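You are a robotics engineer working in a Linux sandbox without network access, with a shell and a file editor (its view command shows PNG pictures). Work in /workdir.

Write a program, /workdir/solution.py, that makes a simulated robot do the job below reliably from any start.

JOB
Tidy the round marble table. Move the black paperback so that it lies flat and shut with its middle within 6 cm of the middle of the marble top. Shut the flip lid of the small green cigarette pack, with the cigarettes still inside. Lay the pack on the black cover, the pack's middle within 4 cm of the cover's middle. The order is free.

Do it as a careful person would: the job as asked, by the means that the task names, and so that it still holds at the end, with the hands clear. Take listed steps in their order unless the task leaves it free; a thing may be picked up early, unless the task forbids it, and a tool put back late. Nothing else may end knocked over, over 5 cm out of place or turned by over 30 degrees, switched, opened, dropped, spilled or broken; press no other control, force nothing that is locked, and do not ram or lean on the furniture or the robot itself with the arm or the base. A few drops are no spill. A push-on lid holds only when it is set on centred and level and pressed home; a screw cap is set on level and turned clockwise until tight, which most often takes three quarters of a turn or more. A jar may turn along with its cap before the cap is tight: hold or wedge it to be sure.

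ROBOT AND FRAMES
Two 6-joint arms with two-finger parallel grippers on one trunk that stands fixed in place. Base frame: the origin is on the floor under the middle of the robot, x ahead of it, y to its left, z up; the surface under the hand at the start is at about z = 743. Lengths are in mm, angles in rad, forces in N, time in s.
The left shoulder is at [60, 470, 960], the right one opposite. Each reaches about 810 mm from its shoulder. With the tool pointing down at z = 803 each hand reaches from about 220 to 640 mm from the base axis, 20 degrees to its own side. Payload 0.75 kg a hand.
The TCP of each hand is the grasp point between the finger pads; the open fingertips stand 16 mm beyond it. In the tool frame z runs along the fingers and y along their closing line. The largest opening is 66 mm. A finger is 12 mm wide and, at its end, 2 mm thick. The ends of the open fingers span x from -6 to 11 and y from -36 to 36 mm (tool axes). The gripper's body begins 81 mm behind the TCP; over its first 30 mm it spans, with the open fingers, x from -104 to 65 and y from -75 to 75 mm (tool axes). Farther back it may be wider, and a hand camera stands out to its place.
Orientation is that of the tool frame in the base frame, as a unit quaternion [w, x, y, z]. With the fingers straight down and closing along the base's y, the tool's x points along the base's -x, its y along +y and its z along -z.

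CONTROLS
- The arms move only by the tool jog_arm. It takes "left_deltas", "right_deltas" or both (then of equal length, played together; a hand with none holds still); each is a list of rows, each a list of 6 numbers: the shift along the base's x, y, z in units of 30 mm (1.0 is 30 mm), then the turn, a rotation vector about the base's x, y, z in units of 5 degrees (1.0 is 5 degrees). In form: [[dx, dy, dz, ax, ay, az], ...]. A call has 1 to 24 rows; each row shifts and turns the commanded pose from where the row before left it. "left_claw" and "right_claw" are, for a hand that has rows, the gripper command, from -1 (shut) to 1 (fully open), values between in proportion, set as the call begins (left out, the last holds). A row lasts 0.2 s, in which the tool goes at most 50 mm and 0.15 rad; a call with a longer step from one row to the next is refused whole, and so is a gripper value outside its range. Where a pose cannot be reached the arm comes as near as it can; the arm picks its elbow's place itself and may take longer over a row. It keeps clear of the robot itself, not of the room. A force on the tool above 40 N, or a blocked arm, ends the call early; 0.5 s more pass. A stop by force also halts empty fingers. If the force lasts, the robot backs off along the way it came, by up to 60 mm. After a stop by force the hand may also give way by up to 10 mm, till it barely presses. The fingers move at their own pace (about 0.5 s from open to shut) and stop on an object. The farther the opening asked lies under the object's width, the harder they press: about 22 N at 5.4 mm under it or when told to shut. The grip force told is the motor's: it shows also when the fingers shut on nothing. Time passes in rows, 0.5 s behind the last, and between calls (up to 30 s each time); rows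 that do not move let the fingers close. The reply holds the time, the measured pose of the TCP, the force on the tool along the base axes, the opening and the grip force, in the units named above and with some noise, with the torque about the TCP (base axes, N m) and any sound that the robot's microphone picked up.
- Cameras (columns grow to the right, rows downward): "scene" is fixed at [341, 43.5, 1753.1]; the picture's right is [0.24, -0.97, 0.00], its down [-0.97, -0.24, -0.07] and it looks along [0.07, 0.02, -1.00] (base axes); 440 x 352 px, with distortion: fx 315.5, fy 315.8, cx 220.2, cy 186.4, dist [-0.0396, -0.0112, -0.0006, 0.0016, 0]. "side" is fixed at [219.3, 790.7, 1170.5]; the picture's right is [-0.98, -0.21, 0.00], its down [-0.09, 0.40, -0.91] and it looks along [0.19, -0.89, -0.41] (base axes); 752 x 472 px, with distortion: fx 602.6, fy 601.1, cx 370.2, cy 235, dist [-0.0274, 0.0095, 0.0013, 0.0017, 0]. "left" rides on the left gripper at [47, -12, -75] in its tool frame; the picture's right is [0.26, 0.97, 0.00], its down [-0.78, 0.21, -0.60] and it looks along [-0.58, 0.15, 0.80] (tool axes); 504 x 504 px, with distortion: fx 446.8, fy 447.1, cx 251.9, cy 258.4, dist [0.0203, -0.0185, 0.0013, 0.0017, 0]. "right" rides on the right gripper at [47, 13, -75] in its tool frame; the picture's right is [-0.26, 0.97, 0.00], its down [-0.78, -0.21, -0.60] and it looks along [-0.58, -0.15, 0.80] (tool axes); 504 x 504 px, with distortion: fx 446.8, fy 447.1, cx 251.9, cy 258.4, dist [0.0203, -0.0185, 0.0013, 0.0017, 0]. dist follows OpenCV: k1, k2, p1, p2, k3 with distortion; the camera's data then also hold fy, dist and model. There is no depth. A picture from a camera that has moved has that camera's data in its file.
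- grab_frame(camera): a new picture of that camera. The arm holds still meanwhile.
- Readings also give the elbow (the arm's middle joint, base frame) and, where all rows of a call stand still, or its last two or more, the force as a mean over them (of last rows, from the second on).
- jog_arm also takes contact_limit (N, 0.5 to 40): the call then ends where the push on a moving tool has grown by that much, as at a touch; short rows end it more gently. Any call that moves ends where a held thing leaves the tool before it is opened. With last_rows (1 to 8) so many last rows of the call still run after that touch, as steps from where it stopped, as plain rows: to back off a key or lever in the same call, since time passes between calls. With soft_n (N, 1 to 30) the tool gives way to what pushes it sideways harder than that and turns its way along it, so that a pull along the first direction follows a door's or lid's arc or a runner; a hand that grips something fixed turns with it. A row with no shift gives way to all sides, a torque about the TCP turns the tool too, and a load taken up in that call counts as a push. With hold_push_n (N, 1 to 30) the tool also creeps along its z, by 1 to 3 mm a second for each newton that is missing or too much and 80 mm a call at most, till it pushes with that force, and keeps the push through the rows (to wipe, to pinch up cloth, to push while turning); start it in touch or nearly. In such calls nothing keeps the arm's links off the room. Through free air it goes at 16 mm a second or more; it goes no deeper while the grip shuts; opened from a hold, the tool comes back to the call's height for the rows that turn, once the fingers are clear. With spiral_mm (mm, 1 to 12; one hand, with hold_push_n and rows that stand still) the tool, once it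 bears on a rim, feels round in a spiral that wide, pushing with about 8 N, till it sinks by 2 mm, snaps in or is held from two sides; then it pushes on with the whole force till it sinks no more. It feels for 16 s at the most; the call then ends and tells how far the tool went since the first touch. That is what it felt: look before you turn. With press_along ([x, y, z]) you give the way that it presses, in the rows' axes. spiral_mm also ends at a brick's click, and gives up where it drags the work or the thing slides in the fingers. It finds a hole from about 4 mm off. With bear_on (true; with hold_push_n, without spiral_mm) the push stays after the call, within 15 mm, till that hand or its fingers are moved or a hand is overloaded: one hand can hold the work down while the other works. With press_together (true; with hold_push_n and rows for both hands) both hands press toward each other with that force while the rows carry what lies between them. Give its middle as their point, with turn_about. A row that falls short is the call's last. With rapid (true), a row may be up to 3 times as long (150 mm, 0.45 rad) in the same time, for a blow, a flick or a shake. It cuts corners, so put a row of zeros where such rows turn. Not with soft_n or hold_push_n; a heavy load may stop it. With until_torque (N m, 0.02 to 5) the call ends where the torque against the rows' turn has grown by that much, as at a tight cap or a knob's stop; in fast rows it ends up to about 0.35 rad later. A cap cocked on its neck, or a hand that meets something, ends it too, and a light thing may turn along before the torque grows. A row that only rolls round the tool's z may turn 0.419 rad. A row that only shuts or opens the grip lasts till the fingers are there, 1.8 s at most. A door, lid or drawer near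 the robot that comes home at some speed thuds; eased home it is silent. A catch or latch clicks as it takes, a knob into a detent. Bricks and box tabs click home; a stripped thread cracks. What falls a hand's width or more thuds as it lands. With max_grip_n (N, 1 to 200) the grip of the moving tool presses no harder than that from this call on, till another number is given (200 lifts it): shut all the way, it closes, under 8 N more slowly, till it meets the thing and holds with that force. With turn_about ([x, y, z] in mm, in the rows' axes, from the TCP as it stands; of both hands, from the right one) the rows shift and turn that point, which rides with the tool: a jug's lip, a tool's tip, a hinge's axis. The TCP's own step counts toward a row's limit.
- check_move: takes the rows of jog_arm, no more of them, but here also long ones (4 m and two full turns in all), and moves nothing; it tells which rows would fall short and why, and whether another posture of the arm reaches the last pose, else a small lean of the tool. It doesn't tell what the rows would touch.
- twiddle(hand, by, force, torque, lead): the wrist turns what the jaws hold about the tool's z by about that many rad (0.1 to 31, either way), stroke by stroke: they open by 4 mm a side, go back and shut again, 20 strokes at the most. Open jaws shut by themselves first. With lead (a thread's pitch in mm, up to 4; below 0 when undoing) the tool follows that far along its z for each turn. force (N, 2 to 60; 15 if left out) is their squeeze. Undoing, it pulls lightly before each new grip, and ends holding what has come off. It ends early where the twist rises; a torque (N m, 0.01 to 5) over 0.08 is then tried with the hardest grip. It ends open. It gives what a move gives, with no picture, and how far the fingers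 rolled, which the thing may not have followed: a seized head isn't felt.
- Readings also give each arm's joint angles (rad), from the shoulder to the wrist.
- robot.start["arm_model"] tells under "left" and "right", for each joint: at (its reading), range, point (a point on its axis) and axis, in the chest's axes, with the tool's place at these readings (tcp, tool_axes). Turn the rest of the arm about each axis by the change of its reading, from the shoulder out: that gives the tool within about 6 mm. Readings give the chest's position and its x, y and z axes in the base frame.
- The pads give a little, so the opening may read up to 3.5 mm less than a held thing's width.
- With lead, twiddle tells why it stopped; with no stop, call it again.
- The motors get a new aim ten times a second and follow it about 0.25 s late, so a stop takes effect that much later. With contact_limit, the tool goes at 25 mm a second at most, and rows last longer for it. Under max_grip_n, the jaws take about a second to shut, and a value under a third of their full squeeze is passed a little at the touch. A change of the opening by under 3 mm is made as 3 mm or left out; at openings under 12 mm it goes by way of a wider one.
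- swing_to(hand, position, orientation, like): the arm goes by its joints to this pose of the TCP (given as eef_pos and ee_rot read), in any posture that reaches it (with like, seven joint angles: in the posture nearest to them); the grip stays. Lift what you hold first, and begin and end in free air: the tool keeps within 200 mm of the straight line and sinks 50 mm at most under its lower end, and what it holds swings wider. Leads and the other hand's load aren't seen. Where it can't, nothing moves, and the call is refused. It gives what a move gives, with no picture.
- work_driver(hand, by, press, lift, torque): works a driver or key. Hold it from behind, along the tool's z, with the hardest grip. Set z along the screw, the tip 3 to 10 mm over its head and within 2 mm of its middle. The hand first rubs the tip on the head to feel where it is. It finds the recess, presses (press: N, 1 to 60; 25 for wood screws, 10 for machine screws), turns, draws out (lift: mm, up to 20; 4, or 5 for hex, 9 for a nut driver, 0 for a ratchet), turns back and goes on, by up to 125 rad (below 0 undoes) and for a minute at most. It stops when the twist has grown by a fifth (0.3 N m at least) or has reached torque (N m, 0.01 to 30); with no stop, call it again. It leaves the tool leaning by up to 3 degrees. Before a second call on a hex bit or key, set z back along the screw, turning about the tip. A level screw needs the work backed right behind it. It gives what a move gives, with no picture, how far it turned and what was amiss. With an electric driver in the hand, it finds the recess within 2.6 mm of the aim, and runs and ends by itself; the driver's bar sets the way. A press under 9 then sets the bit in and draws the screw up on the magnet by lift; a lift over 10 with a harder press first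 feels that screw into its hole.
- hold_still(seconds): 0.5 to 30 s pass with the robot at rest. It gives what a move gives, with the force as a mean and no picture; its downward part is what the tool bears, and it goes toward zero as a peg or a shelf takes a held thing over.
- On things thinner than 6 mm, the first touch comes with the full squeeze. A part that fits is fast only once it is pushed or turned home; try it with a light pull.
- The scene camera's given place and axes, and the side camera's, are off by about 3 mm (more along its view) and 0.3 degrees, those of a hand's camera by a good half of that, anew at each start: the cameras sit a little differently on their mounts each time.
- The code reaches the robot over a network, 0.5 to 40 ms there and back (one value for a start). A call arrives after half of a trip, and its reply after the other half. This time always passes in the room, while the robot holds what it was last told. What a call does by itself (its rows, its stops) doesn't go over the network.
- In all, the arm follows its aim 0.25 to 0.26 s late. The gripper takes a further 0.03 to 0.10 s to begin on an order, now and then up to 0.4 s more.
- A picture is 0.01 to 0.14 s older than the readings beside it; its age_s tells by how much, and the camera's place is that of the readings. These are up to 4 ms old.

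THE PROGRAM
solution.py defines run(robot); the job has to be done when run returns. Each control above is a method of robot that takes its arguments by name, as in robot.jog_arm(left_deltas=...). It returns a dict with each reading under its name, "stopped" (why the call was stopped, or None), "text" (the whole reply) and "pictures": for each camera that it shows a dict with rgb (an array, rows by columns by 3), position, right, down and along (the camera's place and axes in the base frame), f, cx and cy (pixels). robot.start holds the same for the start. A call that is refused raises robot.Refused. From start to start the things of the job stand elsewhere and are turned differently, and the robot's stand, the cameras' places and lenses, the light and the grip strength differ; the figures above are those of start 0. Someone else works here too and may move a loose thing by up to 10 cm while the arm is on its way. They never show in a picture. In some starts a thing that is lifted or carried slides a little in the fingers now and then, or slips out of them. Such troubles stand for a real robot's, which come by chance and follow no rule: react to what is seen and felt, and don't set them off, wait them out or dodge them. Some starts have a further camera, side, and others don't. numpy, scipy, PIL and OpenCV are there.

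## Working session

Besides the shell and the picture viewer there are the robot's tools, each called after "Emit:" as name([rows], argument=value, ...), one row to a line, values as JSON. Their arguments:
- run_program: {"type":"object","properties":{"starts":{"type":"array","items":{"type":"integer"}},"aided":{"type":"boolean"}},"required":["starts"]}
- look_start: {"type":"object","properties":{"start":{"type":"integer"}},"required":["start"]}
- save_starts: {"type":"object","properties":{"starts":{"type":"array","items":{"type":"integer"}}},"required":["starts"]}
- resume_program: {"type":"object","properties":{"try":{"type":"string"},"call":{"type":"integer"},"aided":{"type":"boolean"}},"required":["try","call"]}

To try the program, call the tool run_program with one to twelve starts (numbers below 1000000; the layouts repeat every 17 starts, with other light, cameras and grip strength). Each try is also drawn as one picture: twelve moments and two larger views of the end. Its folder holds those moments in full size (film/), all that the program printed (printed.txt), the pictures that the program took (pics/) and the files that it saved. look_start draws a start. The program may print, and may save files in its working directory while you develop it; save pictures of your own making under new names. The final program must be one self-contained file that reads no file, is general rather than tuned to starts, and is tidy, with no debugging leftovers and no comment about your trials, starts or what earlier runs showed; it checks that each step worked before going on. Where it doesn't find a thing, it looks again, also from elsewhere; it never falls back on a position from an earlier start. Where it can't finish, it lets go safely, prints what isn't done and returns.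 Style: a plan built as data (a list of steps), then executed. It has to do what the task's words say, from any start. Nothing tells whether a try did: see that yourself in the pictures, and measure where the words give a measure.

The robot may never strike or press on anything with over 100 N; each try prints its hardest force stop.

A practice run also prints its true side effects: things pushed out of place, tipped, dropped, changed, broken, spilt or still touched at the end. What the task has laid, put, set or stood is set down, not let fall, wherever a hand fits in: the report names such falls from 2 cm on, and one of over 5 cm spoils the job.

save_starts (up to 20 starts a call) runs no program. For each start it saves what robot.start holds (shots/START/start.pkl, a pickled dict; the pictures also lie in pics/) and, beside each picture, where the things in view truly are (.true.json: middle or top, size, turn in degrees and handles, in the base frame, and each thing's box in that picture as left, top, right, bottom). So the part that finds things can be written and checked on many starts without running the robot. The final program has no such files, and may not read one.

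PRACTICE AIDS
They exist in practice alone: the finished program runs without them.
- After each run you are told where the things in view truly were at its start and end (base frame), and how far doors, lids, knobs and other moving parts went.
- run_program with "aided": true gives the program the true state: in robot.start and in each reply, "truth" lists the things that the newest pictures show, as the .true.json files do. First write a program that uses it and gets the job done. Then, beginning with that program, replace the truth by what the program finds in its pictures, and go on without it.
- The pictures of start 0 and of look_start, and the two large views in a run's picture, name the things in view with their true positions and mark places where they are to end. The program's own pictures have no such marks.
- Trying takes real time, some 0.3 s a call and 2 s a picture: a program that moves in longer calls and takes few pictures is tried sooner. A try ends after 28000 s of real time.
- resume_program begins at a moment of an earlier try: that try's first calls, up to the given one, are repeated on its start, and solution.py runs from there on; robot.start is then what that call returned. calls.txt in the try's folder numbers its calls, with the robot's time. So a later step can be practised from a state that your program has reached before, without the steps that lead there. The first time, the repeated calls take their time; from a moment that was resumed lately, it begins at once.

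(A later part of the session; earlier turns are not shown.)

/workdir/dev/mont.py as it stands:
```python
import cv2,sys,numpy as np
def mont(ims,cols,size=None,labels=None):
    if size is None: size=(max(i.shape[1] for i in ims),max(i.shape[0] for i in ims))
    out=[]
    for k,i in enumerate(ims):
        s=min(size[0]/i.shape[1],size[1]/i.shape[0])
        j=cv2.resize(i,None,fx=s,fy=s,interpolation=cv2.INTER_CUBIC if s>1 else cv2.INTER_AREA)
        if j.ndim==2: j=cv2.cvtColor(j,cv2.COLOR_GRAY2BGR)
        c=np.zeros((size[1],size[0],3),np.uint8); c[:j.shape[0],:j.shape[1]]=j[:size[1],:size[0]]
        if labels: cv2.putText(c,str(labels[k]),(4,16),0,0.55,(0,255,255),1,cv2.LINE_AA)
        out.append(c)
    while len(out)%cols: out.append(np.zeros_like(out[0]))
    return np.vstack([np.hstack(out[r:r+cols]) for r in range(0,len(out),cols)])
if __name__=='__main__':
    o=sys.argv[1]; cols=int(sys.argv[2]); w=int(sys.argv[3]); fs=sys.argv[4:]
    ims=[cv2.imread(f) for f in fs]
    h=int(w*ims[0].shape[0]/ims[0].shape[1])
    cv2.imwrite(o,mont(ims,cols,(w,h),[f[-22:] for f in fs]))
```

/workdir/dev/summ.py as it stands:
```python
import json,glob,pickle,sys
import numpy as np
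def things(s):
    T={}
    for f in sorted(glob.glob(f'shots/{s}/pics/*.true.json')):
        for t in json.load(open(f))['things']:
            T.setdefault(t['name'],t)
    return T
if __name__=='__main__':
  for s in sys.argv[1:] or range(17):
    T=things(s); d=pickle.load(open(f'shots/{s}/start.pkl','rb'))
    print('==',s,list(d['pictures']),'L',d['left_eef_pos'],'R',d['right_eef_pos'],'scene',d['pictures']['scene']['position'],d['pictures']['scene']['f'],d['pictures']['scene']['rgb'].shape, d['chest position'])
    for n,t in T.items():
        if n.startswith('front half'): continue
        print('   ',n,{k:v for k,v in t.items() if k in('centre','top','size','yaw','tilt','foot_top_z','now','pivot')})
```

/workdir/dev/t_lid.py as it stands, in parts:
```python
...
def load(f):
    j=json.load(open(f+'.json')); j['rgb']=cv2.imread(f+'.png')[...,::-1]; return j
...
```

View /workdir/view/a.png

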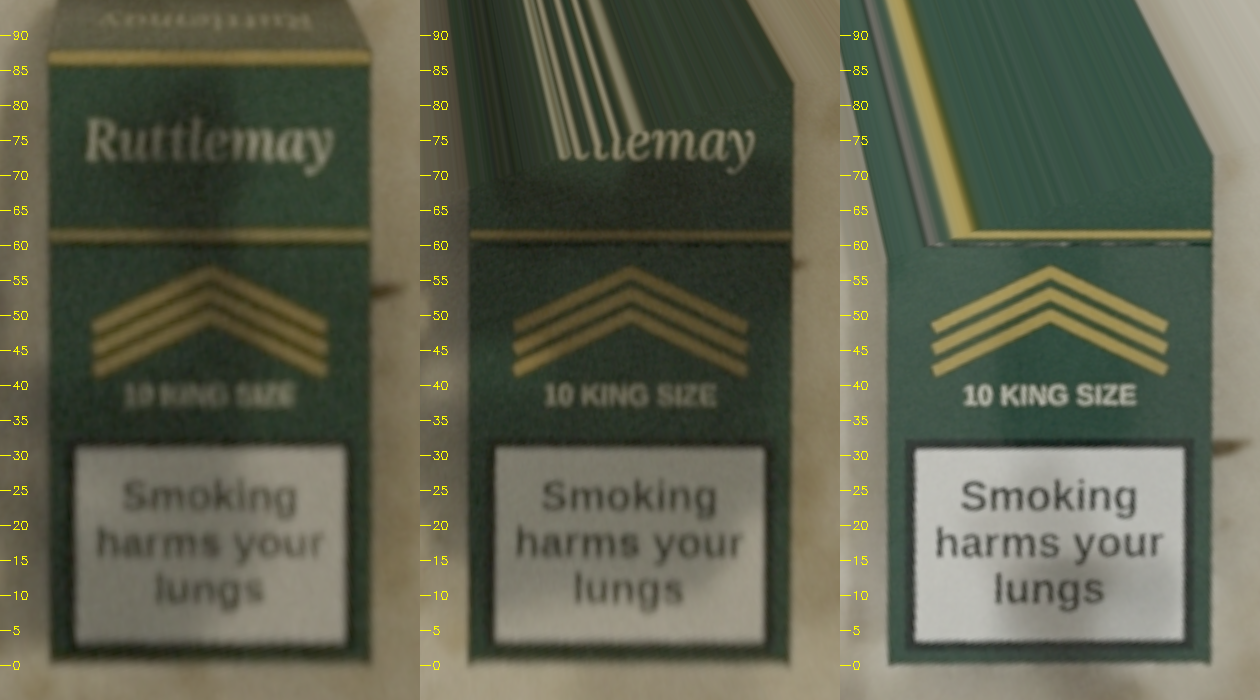

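```bash
mkdir -p /workdir/src; cd /workdir; cat > src/a_head.py <<'E'
"""Tidy the round marble table: black paperback to the middle, cigarette pack shut and laid on it.

The table, the book and the pack are found by their shapes and prints. The book is pushed along by
an edge with two fingertips. The pack is held by its sides and drawn backward, so that its lid rolls
shut on the surface below; then it is carried low and set down on the cover.

Lengths are in mm and angles in rad. The book's frame has its origin in the middle of the cover, x
from the spine to the fore-edge, z up. The pack's frame has its origin in the middle of the front's
lower edge (its foot), x toward the lid, z out of the front.
"""
from dataclasses import dataclass
from typing import Callable

import cv2
import numpy as np
from scipy.spatial.transform import Rotation

TABLE_Z = 743.0
MARBLE_RADIUS, RIM_RADIUS = 316.0, 345.0
BOOK_HALF, BOOK_THICK = np.array([70.0, 116.0]), 21.0
PACK_LENGTH, PACK_WIDTH, PACK_THICK = 88.0, 46.0, 21.0
PACK_MIDDLE = np.array([41.0, 0.0, -PACK_THICK / 2])
PACK_HINGE = np.array([76.0, 0.0, -PACK_THICK])
COVER_Z = TABLE_Z + BOOK_THICK
UP = np.array([0.0, 0.0, 1.0])
SIDES = ("left", "right")


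class Setback(Exception):
    """A step cannot go on as it was planned."""


# ---------------------------------------------------------------- geometry

def unit(v):
    return np.asarray(v, float) / np.linalg.norm(v)


def turn(vector):
    return Rotation.from_rotvec(vector).as_matrix()


def turn_between(start, end):
    return Rotation.from_matrix(end @ start.T).as_rotvec()


def wrap(angle):
    return (angle + np.pi) % (2 * np.pi) - np.pi


def bearing(v):
    return float(np.arctan2(v[1], v[0]))


def heading(angle):
    return np.array([np.cos(angle), np.sin(angle), 0.0])


def gap(a, b):
    """Distance as seen from above."""
    return float(np.hypot(a[0] - b[0], a[1] - b[1]))


def grid(x0, x1, y0, y1, step, z=0.0):
    x, y = np.meshgrid(np.arange(x0 + step / 2, x1, step), np.arange(y0 + step / 2, y1, step))
    return np.stack([x, y, np.full(x.shape, z)], -1)


def corners(xs, ys, zs):
    return np.array([[x, y, z] for x in xs for y in ys for z in zs], float)


def outside_box(points, half):
    """Signed distance, seen from above, of points from a rectangle about the origin."""
    d = np.abs(points[..., :2]) - half
    return np.linalg.norm(np.maximum(d, 0), axis=-1) + np.minimum(d.max(-1), 0)


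@dataclass(frozen=True, eq=False)
class Pose:
    p: np.ndarray
    R: np.ndarray

    @staticmethod
    def flat(p, yaw):
        return Pose(np.asarray(p, float), turn(UP * yaw))

    def __matmul__(self, other):
        return Pose(self.at(other.p), self.R @ other.R)

    def at(self, points):
        return np.asarray(points, float) @ self.R.T + self.p

    def local(self, points):
        return (np.asarray(points, float) - self.p) @ self.R

    def inverse(self):
        return Pose(-self.p @ self.R, self.R.T)

    def moved(self, shift):
        return Pose(self.p + shift, self.R)

    def turned(self, vector, about):
        R = turn(vector)
        return Pose(about + R @ (self.p - about), R @ self.R)

    def toward(self, other, share):
        return Pose(self.p + share * (other.p - self.p), turn(share * turn_between(self.R, other.R)) @ self.R)

    @property
    def yaw(self):
        return bearing(self.R[:, 0])


def pointing(yaw, lean):
    """Tool axes for fingers that point down and lean toward yaw, with the camera behind them."""
    return turn(UP * yaw) @ turn([0, -lean, 0]) @ np.diag([-1.0, 1.0, -1.0])


E
cat > src/b_vision.py <<'E'
# ---------------------------------------------------------------- pictures

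def blur(image, sigma):
    return cv2.GaussianBlur(np.asarray(image, np.float32), (0, 0), max(sigma, 0.3))


class View:
    """A picture with its camera, and a mask of the pixels that nothing known hides."""

    def __init__(self, picture, fixed):
        self.fixed = fixed
        self.rgb = np.asarray(picture["rgb"], np.float32)
        self.clear = np.ones(self.rgb.shape[:2], np.float32)
        axes = np.array([picture["right"], picture["down"], picture["along"]], float)
        self.pose = Pose(np.asarray(picture["position"], float), Rotation.from_matrix(axes.T).as_matrix())
        self.focal = np.array([picture["f"], picture.get("fy", picture["f"])], float)
        self.middle = np.array([picture["cx"], picture["cy"]], float)
        self.dist = np.r_[np.asarray(picture.get("dist", []), float), np.zeros(5)][:5]

    def project(self, points):
        """Pixels of points, and whether they lie before the lens."""
        q = self.pose.local(points)
        depth = np.maximum(q[..., 2], 1.0)
        x, y = q[..., 0] / depth, q[..., 1] / depth
        k1, k2, p1, p2, k3 = self.dist
        r2 = np.minimum(x * x + y * y, 1.5)
        k = 1 + r2 * (k1 + r2 * (k2 + r2 * k3))
        bent = np.stack([x * k + 2 * p1 * x * y + p2 * (r2 + 2 * x * x),
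                         y * k + 2 * p2 * x * y + p1 * (r2 + 2 * y * y)], -1)
        return (bent * self.focal + self.middle).astype(np.float32), (r2 < 1.5) & (depth > 1.0)

    def sample(self, points, image):
        return cv2.remap(image, self.project(points)[0], None, cv2.INTER_LINEAR, borderMode=cv2.BORDER_REPLICATE)

    def sees(self, points):
        pixels, ahead = self.project(points)
        return (cv2.remap(self.clear, pixels, None, cv2.INTER_LINEAR) > 0.99) & ahead

    def hide(self, points):
        """Mask the convex body with these corners."""
        pixels, ahead = self.project(points)
        if ahead.sum() >= 3:
            cv2.fillConvexPoly(self.clear, cv2.convexHull(np.round(pixels[ahead]).astype(np.int32)), 0.0)

    def pixel_size(self, point):
        return float(np.linalg.norm(point - self.pose.p) / self.focal[0])

    def slid_to(self, point, z):
        """The point at height z that the camera sees in the same direction."""
        ray = point - self.pose.p
        return self.pose.p + ray * (z - self.pose.p[2]) / ray[2]


class Pattern:
    """A flat printed face: bounds, ground colour and marks. Grain is the size of its fine detail."""

    def __init__(self, bounds, grain, ground, marks, brightness=1.0):
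        self.bounds, self.grain = bounds, grain
        self.middle = np.array([np.mean(bounds[:2]), np.mean(bounds[2:]), 0.0])
        self.mix = np.float32([np.multiply([0.45, 0.4, 0.15], brightness), [0.5, 0.5, -1.0], [1.0, -1.0, 0.0]])
        self.step = grain / 4
        points = grid(*bounds, self.step)
        paint = np.zeros(points.shape, np.float32) + np.float32(ground)
        for colour, covers in marks:
            paint[covers(points[..., 0], points[..., 1])] = colour
        self.paint = self.channels(paint)

    def channels(self, rgb):
        return rgb @ self.mix.T

    def contains(self, points):
        x0, x1, y0, y1 = self.bounds
        return (points[..., 0] > x0) & (points[..., 0] < x1) & (points[..., 1] > y0) & (points[..., 1] < y1)

    def drawn(self, points, sigma):
        at = (points[..., :2] - [self.bounds[0], self.bounds[2]]) / self.step - 0.5
        return cv2.remap(blur(self.paint, sigma / self.step), at.astype(np.float32), None, cv2.INTER_LINEAR,
                         borderMode=cv2.BORDER_REPLICATE)


def bar(x0, x1, y0, y1):
    return lambda x, y: (x > x0) & (x < x1) & (y > y0) & (y < y1)


def disc(cx, cy, radius):
    return lambda x, y: np.hypot(x - cx, y - cy) < radius


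def chevron(apex):
    return lambda x, y: (np.abs(x - apex + 0.482 * np.abs(y)) < 0.9) & (np.abs(y) < 16.6)


GREEN, GOLD, LETTERED = (30, 48, 36), (125, 105, 52), (112, 112, 105)
PACK_FRONT = Pattern((0.6, 58.8, -22.2, 22.2), 1.0, GREEN, [
    ((22, 26, 22), bar(1.9, 32.3, -20.5, 20.5)),
    ((170, 168, 158), bar(3.3, 30.9, -19.15, 19.15)),
    (LETTERED, bar(22.3, 25.3, -12.4, 12.4)),
    (LETTERED, bar(15.6, 18.6, -16.2, 16.2)),
    (LETTERED, bar(8.8, 11.8, -7.8, 7.8)),
    ((78, 86, 66), bar(36.9, 39.9, -12.3, 12.3)),
    (GOLD, chevron(56.3)), (GOLD, chevron(53.1)), (GOLD, chevron(49.9))])
LID_FRONT = Pattern((58.0, 87.4, -21.0, 21.0), 1.0, GREEN, [
    (GOLD, bar(60.8, 62.0, -23, 23)),
    ((85, 92, 72), bar(72.2, 76.8, -17.5, 17.5)),
    (GOLD, bar(85.8, 87.6, -23, 23))])
BOOK_COVER = Pattern((-88.0, 88.0, -134.0, 134.0), 3.0, (120, 108, 84), [
    ((45, 46, 48), bar(-70, 70, -116, 116)),
    ((165, 132, 62), disc(-43.7, 68.0, 9.0)),
    ((85, 118, 106), disc(-13.0, 40.0, 9.0)),
    ((175, 152, 88), disc(17.0, 54.7, 9.0)),
    ((118, 135, 75), disc(45.0, 24.0, 9.0)),
    ((100, 92, 66), bar(-50, 39, -56, -42)),
    ((104, 95, 67), bar(-50, 53, -75, -61))], brightness=0.5)


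def contrast(image, weight, fine, wide, floor=None):
    """Local contrast, evened out so that shadows and glare matter little."""
    def mean(values, sigma):
        total = blur(values * weight[..., None], sigma).reshape(values.shape)
        return total / (blur(weight, sigma)[..., None] + 1e-4)

    detail = mean(image, fine) - mean(image, wide)
    power = mean((detail * detail).sum(-1, keepdims=True), wide)
    if floor is None:
        floor = 0.3 * np.average(power[..., 0], weights=weight + 1e-9) + 1.0
    return weight[..., None] * detail / np.sqrt(power + floor)


class Comparison:
    """A pattern and a picture, brought to the same coarseness for poses near the given one."""

    def __init__(self, view, pattern, pose, coarse):
        self.view, self.step = view, pattern.grain * coarse
        self.pixel = view.pixel_size(pose.at(pattern.middle))
        self.points = grid(*pattern.bounds, self.step)
        self.weight = view.sees(pose.at(self.points)).astype(np.float32)
        self.sigmas = 0.6 + 0.6 * coarse, 7.0 / coarse
        self.image = blur(pattern.channels(view.rgb), 0.4 * self.step / self.pixel)
        drawn = pattern.drawn(self.points, np.hypot(0.4 * self.step, 0.8 * self.pixel))
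        self.wanted = contrast(drawn, self.weight, *self.sigmas).ravel()

    def seen(self, pose):
        return contrast(self.view.sample(pose.at(self.points), self.image), self.weight, *self.sigmas).ravel()

    def match(self, pose):
        seen = self.seen(pose)
        return float(seen @ self.wanted / (np.linalg.norm(seen) * np.linalg.norm(self.wanted) + 1e-9))


def fit(view, pattern, start, height_doubt, tilt_doubt, least_seen):
    """The pose near start at which the pattern fits the picture best, and the match there (1 at best)."""
    arm = 30.0 * pattern.grain
    prior = 1.0 / np.square([100.0, 100.0, height_doubt, arm * tilt_doubt, arm * tilt_doubt, 100.0])
    pose, total = start, np.zeros(6)

    def varied(change):
        return pose.turned(change[3:] / arm, pose.at(pattern.middle)).moved(change[:3])

    for coarse in (1.5, 1.0, 0.6):
        c = Comparison(view, pattern, pose, coarse)
        if c.weight.mean() < least_seen:
            return start, 0.0
        trust = 0.3 * (c.step / max(pattern.grain, c.pixel)) ** 2
        for _ in range(8):
            slopes = np.stack([c.seen(varied(e)) - c.seen(varied(-e)) for e in np.eye(6) * c.step / 2], 1) / c.step
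            error = c.wanted - c.seen(pose)
            weighted = slopes.T * (trust / (1 + (error / 0.6) ** 2))
            change = np.linalg.solve(weighted @ slopes + np.diag(prior), weighted @ error - prior * total)
            change *= min(1.0, 6 * pattern.grain / (np.abs(change).max() + 1e-9))
            pose, total = varied(change), total + change
            if np.abs(change).max() < 0.08 * c.step:
                break
    return pose, c.match(pose)


def candidates(view, pattern, middle, radius, count):
    """Level poses, about the point middle and at its height, at which the pattern roughly fits."""
    step = 2.0 * pattern.grain
    cells = int(np.hypot(*(np.array(pattern.bounds[1::2]) - pattern.middle[:2])) / step) + 1
    span = radius + cells * step
    points = grid(-span, span, -span, span, step) + middle
    pixel = view.pixel_size(middle)
    seen = view.sees(points).astype(np.float32)
    if not seen.any():
        return []
    top = view.sample(points, blur(pattern.channels(view.rgb), 0.4 * step / pixel))
    top = contrast(top, seen, 0.8, 3.5, (0.06 * np.median(view.rgb)) ** 2 + 1.0)
    power = (top * top).sum(-1)
    patch = grid(*np.tile([-cells - 0.5, cells + 0.5], 2) * step, step)
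    yaws = np.radians(np.arange(0, 360, 7.5))
    scores = []
    for yaw in yaws:
        local = patch @ turn(UP * yaw) + pattern.middle
        inside = pattern.contains(local).astype(np.float32)
        wanted = contrast(pattern.drawn(local, np.hypot(0.4 * step, 0.8 * pixel)), inside, 0.8, 3.5)
        energy = cv2.matchTemplate(power, inside, cv2.TM_CCORR) + 0.1 * inside.sum()
        scores.append(cv2.matchTemplate(top, wanted, cv2.TM_CCORR) / np.sqrt(energy) / np.linalg.norm(wanted))
    best, best_yaw = np.max(scores, 0), yaws[np.argmax(scores, 0)]
    points = points[cells:-cells, cells:-cells]
    best[np.linalg.norm(points - middle, axis=-1) > radius] = -1
    found = []
    for _ in range(count):
        at = np.unravel_index(np.argmax(best), best.shape)
        pose = Pose.flat(points[at], best_yaw[at])
        found.append(pose.moved(-pose.R @ pattern.middle))
        best[np.linalg.norm(points - points[at], axis=-1) < 6 * step] = -1
    return found


def locate(view, pattern, guess, middle, radius, needed, **doubts):
    """The pattern's pose: near the guess if it is there, else anywhere within radius of middle, or None."""
    best, best_match = fit(view, pattern, guess, **doubts) if guess else (None, 0.0)
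    if best_match < needed + 0.05:
        for start in candidates(view, pattern, middle, radius, 4):
            pose, match = fit(view, pattern, start, **doubts)
            if match > best_match:
                best, best_match = pose, match
            if best_match >= needed + 0.05:
                break
    LOG.append(best_match)  # DEV
    return best if best_match >= needed else None


def find_table(view):
    """The middle of the marble top, from the red-brown ring of its rim, or None."""
    rgb = blur(view.rgb, 0.8)
    redness = np.clip((rgb[..., 0] - rgb[..., 1]) / (rgb.sum(-1) + 15), 0, 0.15).astype(np.float32)
    middle, score = np.array([550.0, 0.0, TABLE_Z]), 0.0
    ring_radius, half_width = (MARBLE_RADIUS + RIM_RADIUS) / 2, (RIM_RADIUS - MARBLE_RADIUS) / 2
    for reach, step in ((400, 8.0), (16, 2.0)):
        cells = int((RIM_RADIUS + 2 * half_width) / step)
        span = reach + cells * step
        points = grid(-span, span, -span, span, step) + middle
        seen = view.sees(points)
        top = (view.sample(points, redness) - 0.03) * seen
        patch = grid(*np.tile([-cells - 0.5, cells + 0.5], 2) * step, step)
        off = np.abs(np.linalg.norm(patch, axis=-1) - ring_radius) / half_width
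        ring = np.where(off < 2, np.cos(off * np.pi / 2), 0).astype(np.float32)
        scores = cv2.matchTemplate(top.astype(np.float32), ring, cv2.TM_CCORR) / ring[ring > 0].sum()
        at = np.unravel_index(np.argmax(scores), scores.shape)
        middle, score = points[cells:-cells, cells:-cells][at], scores[at]
    LOG.append(score)  # DEV
    return middle if score > 0.015 else None


def find_clutter(view, points, seen):
    """Which of the points of a grid on the marble are covered by some sizeable thing."""
    top = np.log(view.sample(points, blur(view.rgb, 1.0)) + 8)
    top -= np.median(top[seen], 0)
    yellow, red = top[..., :2].mean(-1) - top[..., 2], top[..., 0] - top[..., 1]
    odd = seen & ((yellow < -0.085) | (yellow > 0.4) | (np.abs(red) > 0.15) | (top.mean(-1) < -1.0))
    odd = cv2.morphologyEx(odd.astype(np.uint8), cv2.MORPH_CLOSE, np.ones((3, 3), np.uint8))
    cores = cv2.erode(odd, cv2.getStructuringElement(cv2.MORPH_ELLIPSE, (9, 9)))
    labels = cv2.connectedComponents(cv2.morphologyEx(odd, cv2.MORPH_OPEN, np.ones((3, 3), np.uint8)))[1]
    return np.isin(labels, labels[cores > 0]) & (labels > 0)


def lid_angle(view, pack):
    """How far the lid stands open, by where its print shows. None if the picture cannot tell."""
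    shut = Comparison(view, LID_FRONT, pack, 0.6)
    if shut.weight.mean() < 0.6:
        return None
    angles = np.radians(np.arange(-4.0, 40.0, 1.0))
    matches = [shut.match(pack.turned(pack.R[:, 1] * a, pack.at(PACK_HINGE))) for a in angles]
    LOG.append(max(matches))  # DEV
    return float(angles[np.argmax(matches)]) if max(matches) > 0.6 else np.pi / 2


E
cat > dev/t_v.py <<'E'
LOG=[]
exec(open('src/a_head.py').read()); exec(open('src/b_vision.py').read())
import sys,time,pickle,json; sys.path.insert(0,'dev')
from summ import things
from mont import mont
np.set_printoptions(precision=1, suppress=True, linewidth=200)
BD=dict(height_doubt=.3,tilt_doubt=.003,least_seen=.3); PD=dict(height_doubt=3,tilt_doubt=.1,least_seen=.6)
ims=[]
for s in range(17):
  d=pickle.load(open(f'shots/{s}/start.pkl','rb')); T=things(s)
  for cam in sys.argv[1:]:
    v=View(d['pictures'][cam],True); t0=time.time()
    c=find_table(v); o=f"{s} {cam} table {LOG[-1]:.3f} {None if c is None else (c-T['round marble top']['top'])[:2]}"
    c=np.array(T['round marble top']['top'])
    r=[fit(v,BOOK_COVER,P,**BD) for P in candidates(v,BOOK_COVER,c+21*UP,330,4)]
    P=max(r,key=lambda x:x[1])[0]; o+=f" book {[round(x[1],2) for x in r]} {(P.p-T['black paperback book']['centre'])[:2]} {np.degrees(P.yaw):.0f}"
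    t1=time.time()
    r=[fit(v,PACK_FRONT,P,**PD) for P in candidates(v,PACK_FRONT,c+26*UP,340,4)]
    P=max(r,key=lambda x:x[1])[0]; o+=f" pack {[round(x[1],2) for x in r]} {(P.at([38,0,-10.5])-T['cigarette pack']['centre'])} {np.degrees(P.yaw):.0f}"
    print(o,'%.1f %.1f'%(t1-t0,time.time()-t1))
    pts=grid(-320,320,-320,320,5)+c; seen=v.sees(pts)&(np.linalg.norm(pts-c,axis=-1)<305)
    cl=find_clutter(v,pts,seen); im=v.sample(pts,v.rgb)[...,::-1].astype(np.uint8).copy()
    im=cv2.resize(im,None,fx=2,fy=2); cs=cv2.findContours(cv2.resize(cl.astype(np.uint8),None,fx=2,fy=2),cv2.RETR_LIST,cv2.CHAIN_APPROX_NONE)[0]; cv2.drawContours(im,cs,-1,(0,0,255),1); ims.append(im)
cv2.imwrite('view/a.png',mont(ims,6))
E
python3 dev/t_v.py scene
```

```text
0 scene table 0.086 [-1.  0.] book [0.68, 0.29, 0.34, 0.26] [0.4 0.3] -46 pack [0.89, 0.74, 0.59, 0.62] [ 0.1 -1.4 -0.5] 135 2.5 3.5
1 scene table 0.065 [-9. -6.] book [0.7, 0.35, 0.32, 0.28] [ -4.7 -10.8] -46 pack [0.89, 0.67, 0.65, 0.65] [-4.4 -9.9 -0.1] 136 1.9 3.1
2 scene table 0.100 [-3. -5.] book [0.67, 0.39, 0.31, 0.3] [-0.6 -6.3] -46 pack [0.89, 0.73, 0.5, 0.54] [-1.6 -4.9 -0.1] 135 2.6 3.1
3 scene table 0.050 [-3. -4.] book [0.63, 0.37, 0.38, 0.33] [ 4.7 -5.9] -45 pack [0.87, 0.67, 0.6, 0.52] [ 3.4 -5.2  0. ] 136 2.0 3.7
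4 scene table 0.090 [-1. -1.] book [0.79, 0.35, 0.34, 0.29] [ 2.9 -1. ] -46 pack [0.88, 0.7, 0.48, 0.44] [ 3.8 -0.2 -0.5] 136 2.6 3.4
5 scene table 0.067 [-1.  0.] book [0.69, 0.36, 0.32, 0.28] [ 2.5 -2.1] -46 pack [0.91, 0.73, 0.61, 0.62] [ 2.9 -2.7 -0.5] 136 2.1 2.7
6 scene table 0.082 [-5.  2.] book [0.61, 0.31, 0.27, 0.24] [-1.1 -0.8] -47 pack [0.9, 0.69, 0.61, 0.55] [-1.7 -1.1  0.3] 135 1.1 2.3
7 scene table 0.120 [-8. -4.] book [0.85, 0.35, 0.38, 0.36] [-4.5 -3.9] -46 pack [0.9, 0.76, 0.63, 0.59] [-4.9 -3.   0. ] 135 3.6 3.0
8 scene table 0.098 [-5.  4.] book [0.6, 0.3, 0.26, 0.26] [-2.8  1.5] -46 pack [0.88, 0.76, 0.57, 0.56] [-3.   1.9 -0.1] 136 1.7 2.5
9 scene table 0.078 [-3.  0.] book [0.68, 0.31, 0.28, 0.24] [-0.5 -1.9] -46 pack [0.9, 0.72, 0.68, 0.64] [ 0.  -3.  -0.6] 136 1.3 2.7
10 scene table 0.085 [7. 6.] book [0.6, 0.22, 0.24, 0.22] [9.4 3.4] -46 pack [0.89, 0.7, 0.61, 0.39] [9.5 2.7 0.3] 135 1.7 3.1
11 scene table 0.058 [-1. -1.] book [0.6, 0.37, 0.36, 0.23] [ 4.1 -5. ] -46 pack [0.9, 0.71, 0.58, 0.62] [ 3.6 -3.3 -0.6] 136 1.8 2.7
12 scene table 0.059 [-13.   0.] book [0.75, 0.4, 0.33, 0.32] [-6.  0.] -45 pack [0.88, 0.75, 0.54, 0.56] [-8.5  0.1 -0.6] 136 2.4 2.7
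13 scene table 0.047 [-11.   2.] book [0.55, 0.25, 0.3, 0.19] [-2.2 -4.5] -42 pack [0.92, 0.65, 0.64, 0.59] [-6.  -0.4  0.2] 136 2.3 3.5
14 scene table 0.073 [-11.  -2.] book [0.55, 0.3, 0.18, 0.29] [-5.  -2.4] -46 pack [0.92, 0.75, 0.51, 0.58] [-5.2 -3.2  0.3] 136 1.8 3.2
15 scene table 0.049 [-3. -4.] book [0.63, 0.3, 0.23, 0.25] [ 1.4 -5.4] -45 pack [0.92, 0.74, 0.69, 0.62] [ 1.  -4.8 -0.1] 136 1.4 2.8
16 scene table 0.101 [ 0. -8.] book [0.79, 0.33, 0.32, 0.33] [ 1.9 -7.3] -46 pack [0.87, 0.75, 0.76, 0.57] [ 1.4 -7.1 -0.3] 136 1.4 3.0
```

```bash
cd /workdir && ls -la . src dev runs view 2>/dev/null | head -100 && cat src/a_head.py
```

```text
.:
total 52
drwxr-xr-x  9 agent agent  4096 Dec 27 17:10 .
drwxr-xr-x 22 root  root   4096 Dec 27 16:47 ..
drwxr-xr-x  2 agent agent  4096 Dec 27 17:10 dev
drwxr-xr-x  2 agent agent  4096 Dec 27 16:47 pics
drwxr-xr-x  8 agent agent  4096 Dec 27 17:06 runs
drwxr-xr-x 19 agent agent  4096 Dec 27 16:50 shots
-rw-r--r--  1 agent agent 16175 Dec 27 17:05 solution.py
drwxr-xr-x  2 agent agent  4096 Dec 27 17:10 src
drwxr-xr-x  3 agent agent  4096 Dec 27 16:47 start0
drwxr-xr-x  2 agent agent  4096 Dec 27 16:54 view

dev:
total 8716
drwxr-xr-x 2 agent agent    4096 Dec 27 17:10 .
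drwxr-xr-x 9 agent agent    4096 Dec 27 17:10 ..
-rw-r--r-- 1 agent agent    2800 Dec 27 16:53 base.py
-rw-r--r-- 1 agent agent     704 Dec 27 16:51 crops.py
-rw-r--r-- 1 agent agent    1601 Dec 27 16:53 e1.py
-rw-r--r-- 1 agent agent    1156 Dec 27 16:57 e2.py
-rw-r--r-- 1 agent agent    1856 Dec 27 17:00 e3.py
-rw-r--r-- 1 agent agent    2399 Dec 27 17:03 e4.py
-rw-r--r-- 1 agent agent    1325 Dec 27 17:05 e5.py
-rw-r--r-- 1 agent agent    3870 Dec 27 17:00 hand.py
-rw-r--r-- 1 agent agent    1636 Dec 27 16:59 kin.py
-rw-r--r-- 1 agent agent    1000 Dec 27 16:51 mont.py
-rw-r--r-- 1 agent agent 8832128 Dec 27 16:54 rect.npy
-rw-r--r-- 1 agent agent    2878 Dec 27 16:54 rect.py
-rw-r--r-- 1 agent agent     853 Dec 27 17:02 showlog.py
-rw-r--r-- 1 agent agent     767 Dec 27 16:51 summ.py
-rw-r--r-- 1 agent agent    1815 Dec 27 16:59 t_id.py
-rw-r--r-- 1 agent agent    1063 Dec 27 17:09 t_lid.py
-rw-r--r-- 1 agent agent     926 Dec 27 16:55 t_pack.py
-rw-r--r-- 1 agent agent    1248 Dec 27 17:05 t_top.py
-rw-r--r-- 1 agent agent    1633 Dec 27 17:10 t_v.py
-rw-r--r-- 1 agent agent    6544 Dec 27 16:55 vis.py

runs:
total 32
drwxr-xr-x 8 agent agent 4096 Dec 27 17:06 .
drwxr-xr-x 9 agent agent 4096 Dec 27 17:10 ..
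drwxr-xr-x 4 agent agent 4096 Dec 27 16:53 002_start0
drwxr-xr-x 4 agent agent 4096 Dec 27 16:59 003_start0
drwxr-xr-x 4 agent agent 4096 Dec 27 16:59 003_start1
drwxr-xr-x 4 agent agent 4096 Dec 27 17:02 004_start4
drwxr-xr-x 4 agent agent 4096 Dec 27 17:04 005_start3
drwxr-xr-x 4 agent agent 4096 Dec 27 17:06 006_start13

src:
total 28
drwxr-xr-x 2 agent agent  4096 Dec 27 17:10 .
drwxr-xr-x 9 agent agent  4096 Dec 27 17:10 ..
-rw-r--r-- 1 agent agent  3513 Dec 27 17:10 a_head.py
-rw-r--r-- 1 agent agent 12836 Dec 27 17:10 b_vision.py

view:
total 10068
drwxr-xr-x 2 agent agent    4096 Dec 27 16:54 .
drwxr-xr-x 9 agent agent    4096 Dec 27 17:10 ..
-rw-r--r-- 1 agent agent 1481992 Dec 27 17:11 a.png
-rw-r--r-- 1 agent agent 2543615 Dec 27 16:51 packs.png
-rw-r--r-- 1 agent agent 3340310 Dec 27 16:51 scenes_a.png
-rw-r--r-- 1 agent agent 2930554 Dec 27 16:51 scenes_b.png
"""Tidy the round marble table: black paperback to the middle, cigarette pack shut and laid on it.

The table, the book and the pack are found by their shapes and prints. The book is pushed along by
an edge with two fingertips. The pack is held by its sides and drawn backward, so that its lid rolls
shut on the surface below; then it is carried low and set down on the cover.

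Lengths are in mm and angles in rad. The book's frame has its origin in the middle of the cover, x
from the spine to the fore-edge, z up. The pack's frame has its origin in the middle of the front's
lower edge (its foot), x toward the lid, z out of the front.
"""
from dataclasses import dataclass
from typing import Callable

import cv2
import numpy as np
from scipy.spatial.transform import Rotation

TABLE_Z = 743.0
MARBLE_RADIUS, RIM_RADIUS = 316.0, 345.0
BOOK_HALF, BOOK_THICK = np.array([70.0, 116.0]), 21.0
PACK_LENGTH, PACK_WIDTH, PACK_THICK = 88.0, 46.0, 21.0
PACK_MIDDLE = np.array([41.0, 0.0, -PACK_THICK / 2])
PACK_HINGE = np.array([76.0, 0.0, -PACK_THICK])
COVER_Z = TABLE_Z + BOOK_THICK
UP = np.array([0.0, 0.0, 1.0])
SIDES = ("left", "right")


class Setback(Exception):
    """A step cannot go on as it was planned."""


# ---------------------------------------------------------------- geometry

def unit(v):
    return np.asarray(v, float) / np.linalg.norm(v)


def turn(vector):
    return Rotation.from_rotvec(vector).as_matrix()


def turn_between(start, end):
    return Rotation.from_matrix(end @ start.T).as_rotvec()


def wrap(angle):
    return (angle + np.pi) % (2 * np.pi) - np.pi


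def bearing(v):
    return float(np.arctan2(v[1], v[0]))


def heading(angle):
    return np.array([np.cos(angle), np.sin(angle), 0.0])


def gap(a, b):
    """Distance as seen from above."""
    return float(np.hypot(a[0] - b[0], a[1] - b[1]))


def grid(x0, x1, y0, y1, step, z=0.0):
    x, y = np.meshgrid(np.arange(x0 + step / 2, x1, step), np.arange(y0 + step / 2, y1, step))
    return np.stack([x, y, np.full(x.shape, z)], -1)


def corners(xs, ys, zs):
    return np.array([[x, y, z] for x in xs for y in ys for z in zs], float)


def outside_box(points, half):
    """Signed distance, seen from above, of points from a rectangle about the origin."""
    d = np.abs(points[..., :2]) - half
    return np.linalg.norm(np.maximum(d, 0), axis=-1) + np.minimum(d.max(-1), 0)


@dataclass(frozen=True, eq=False)
class Pose:
    p: np.ndarray
    R: np.ndarray

    @staticmethod
    def flat(p, yaw):
        return Pose(np.asarray(p, float), turn(UP * yaw))

    def __matmul__(self, other):
        return Pose(self.at(other.p), self.R @ other.R)

    def at(self, points):
        return np.asarray(points, float) @ self.R.T + self.p

    def local(self, points):
        return (np.asarray(points, float) - self.p) @ self.R

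    def inverse(self):
        return Pose(-self.p @ self.R, self.R.T)

    def moved(self, shift):
        return Pose(self.p + shift, self.R)

    def turned(self, vector, about):
        R = turn(vector)
        return Pose(about + R @ (self.p - about), R @ self.R)

    def toward(self, other, share):
        return Pose(self.p + share * (other.p - self.p), turn(share * turn_between(self.R, other.R)) @ self.R)

    @property
    def yaw(self):
        return bearing(self.R[:, 0])


def pointing(yaw, lean):
    """Tool axes for fingers that point down and lean toward yaw, with the camera behind them."""
    return turn(UP * yaw) @ turn([0, -lean, 0]) @ np.diag([-1.0, 1.0, -1.0])
```

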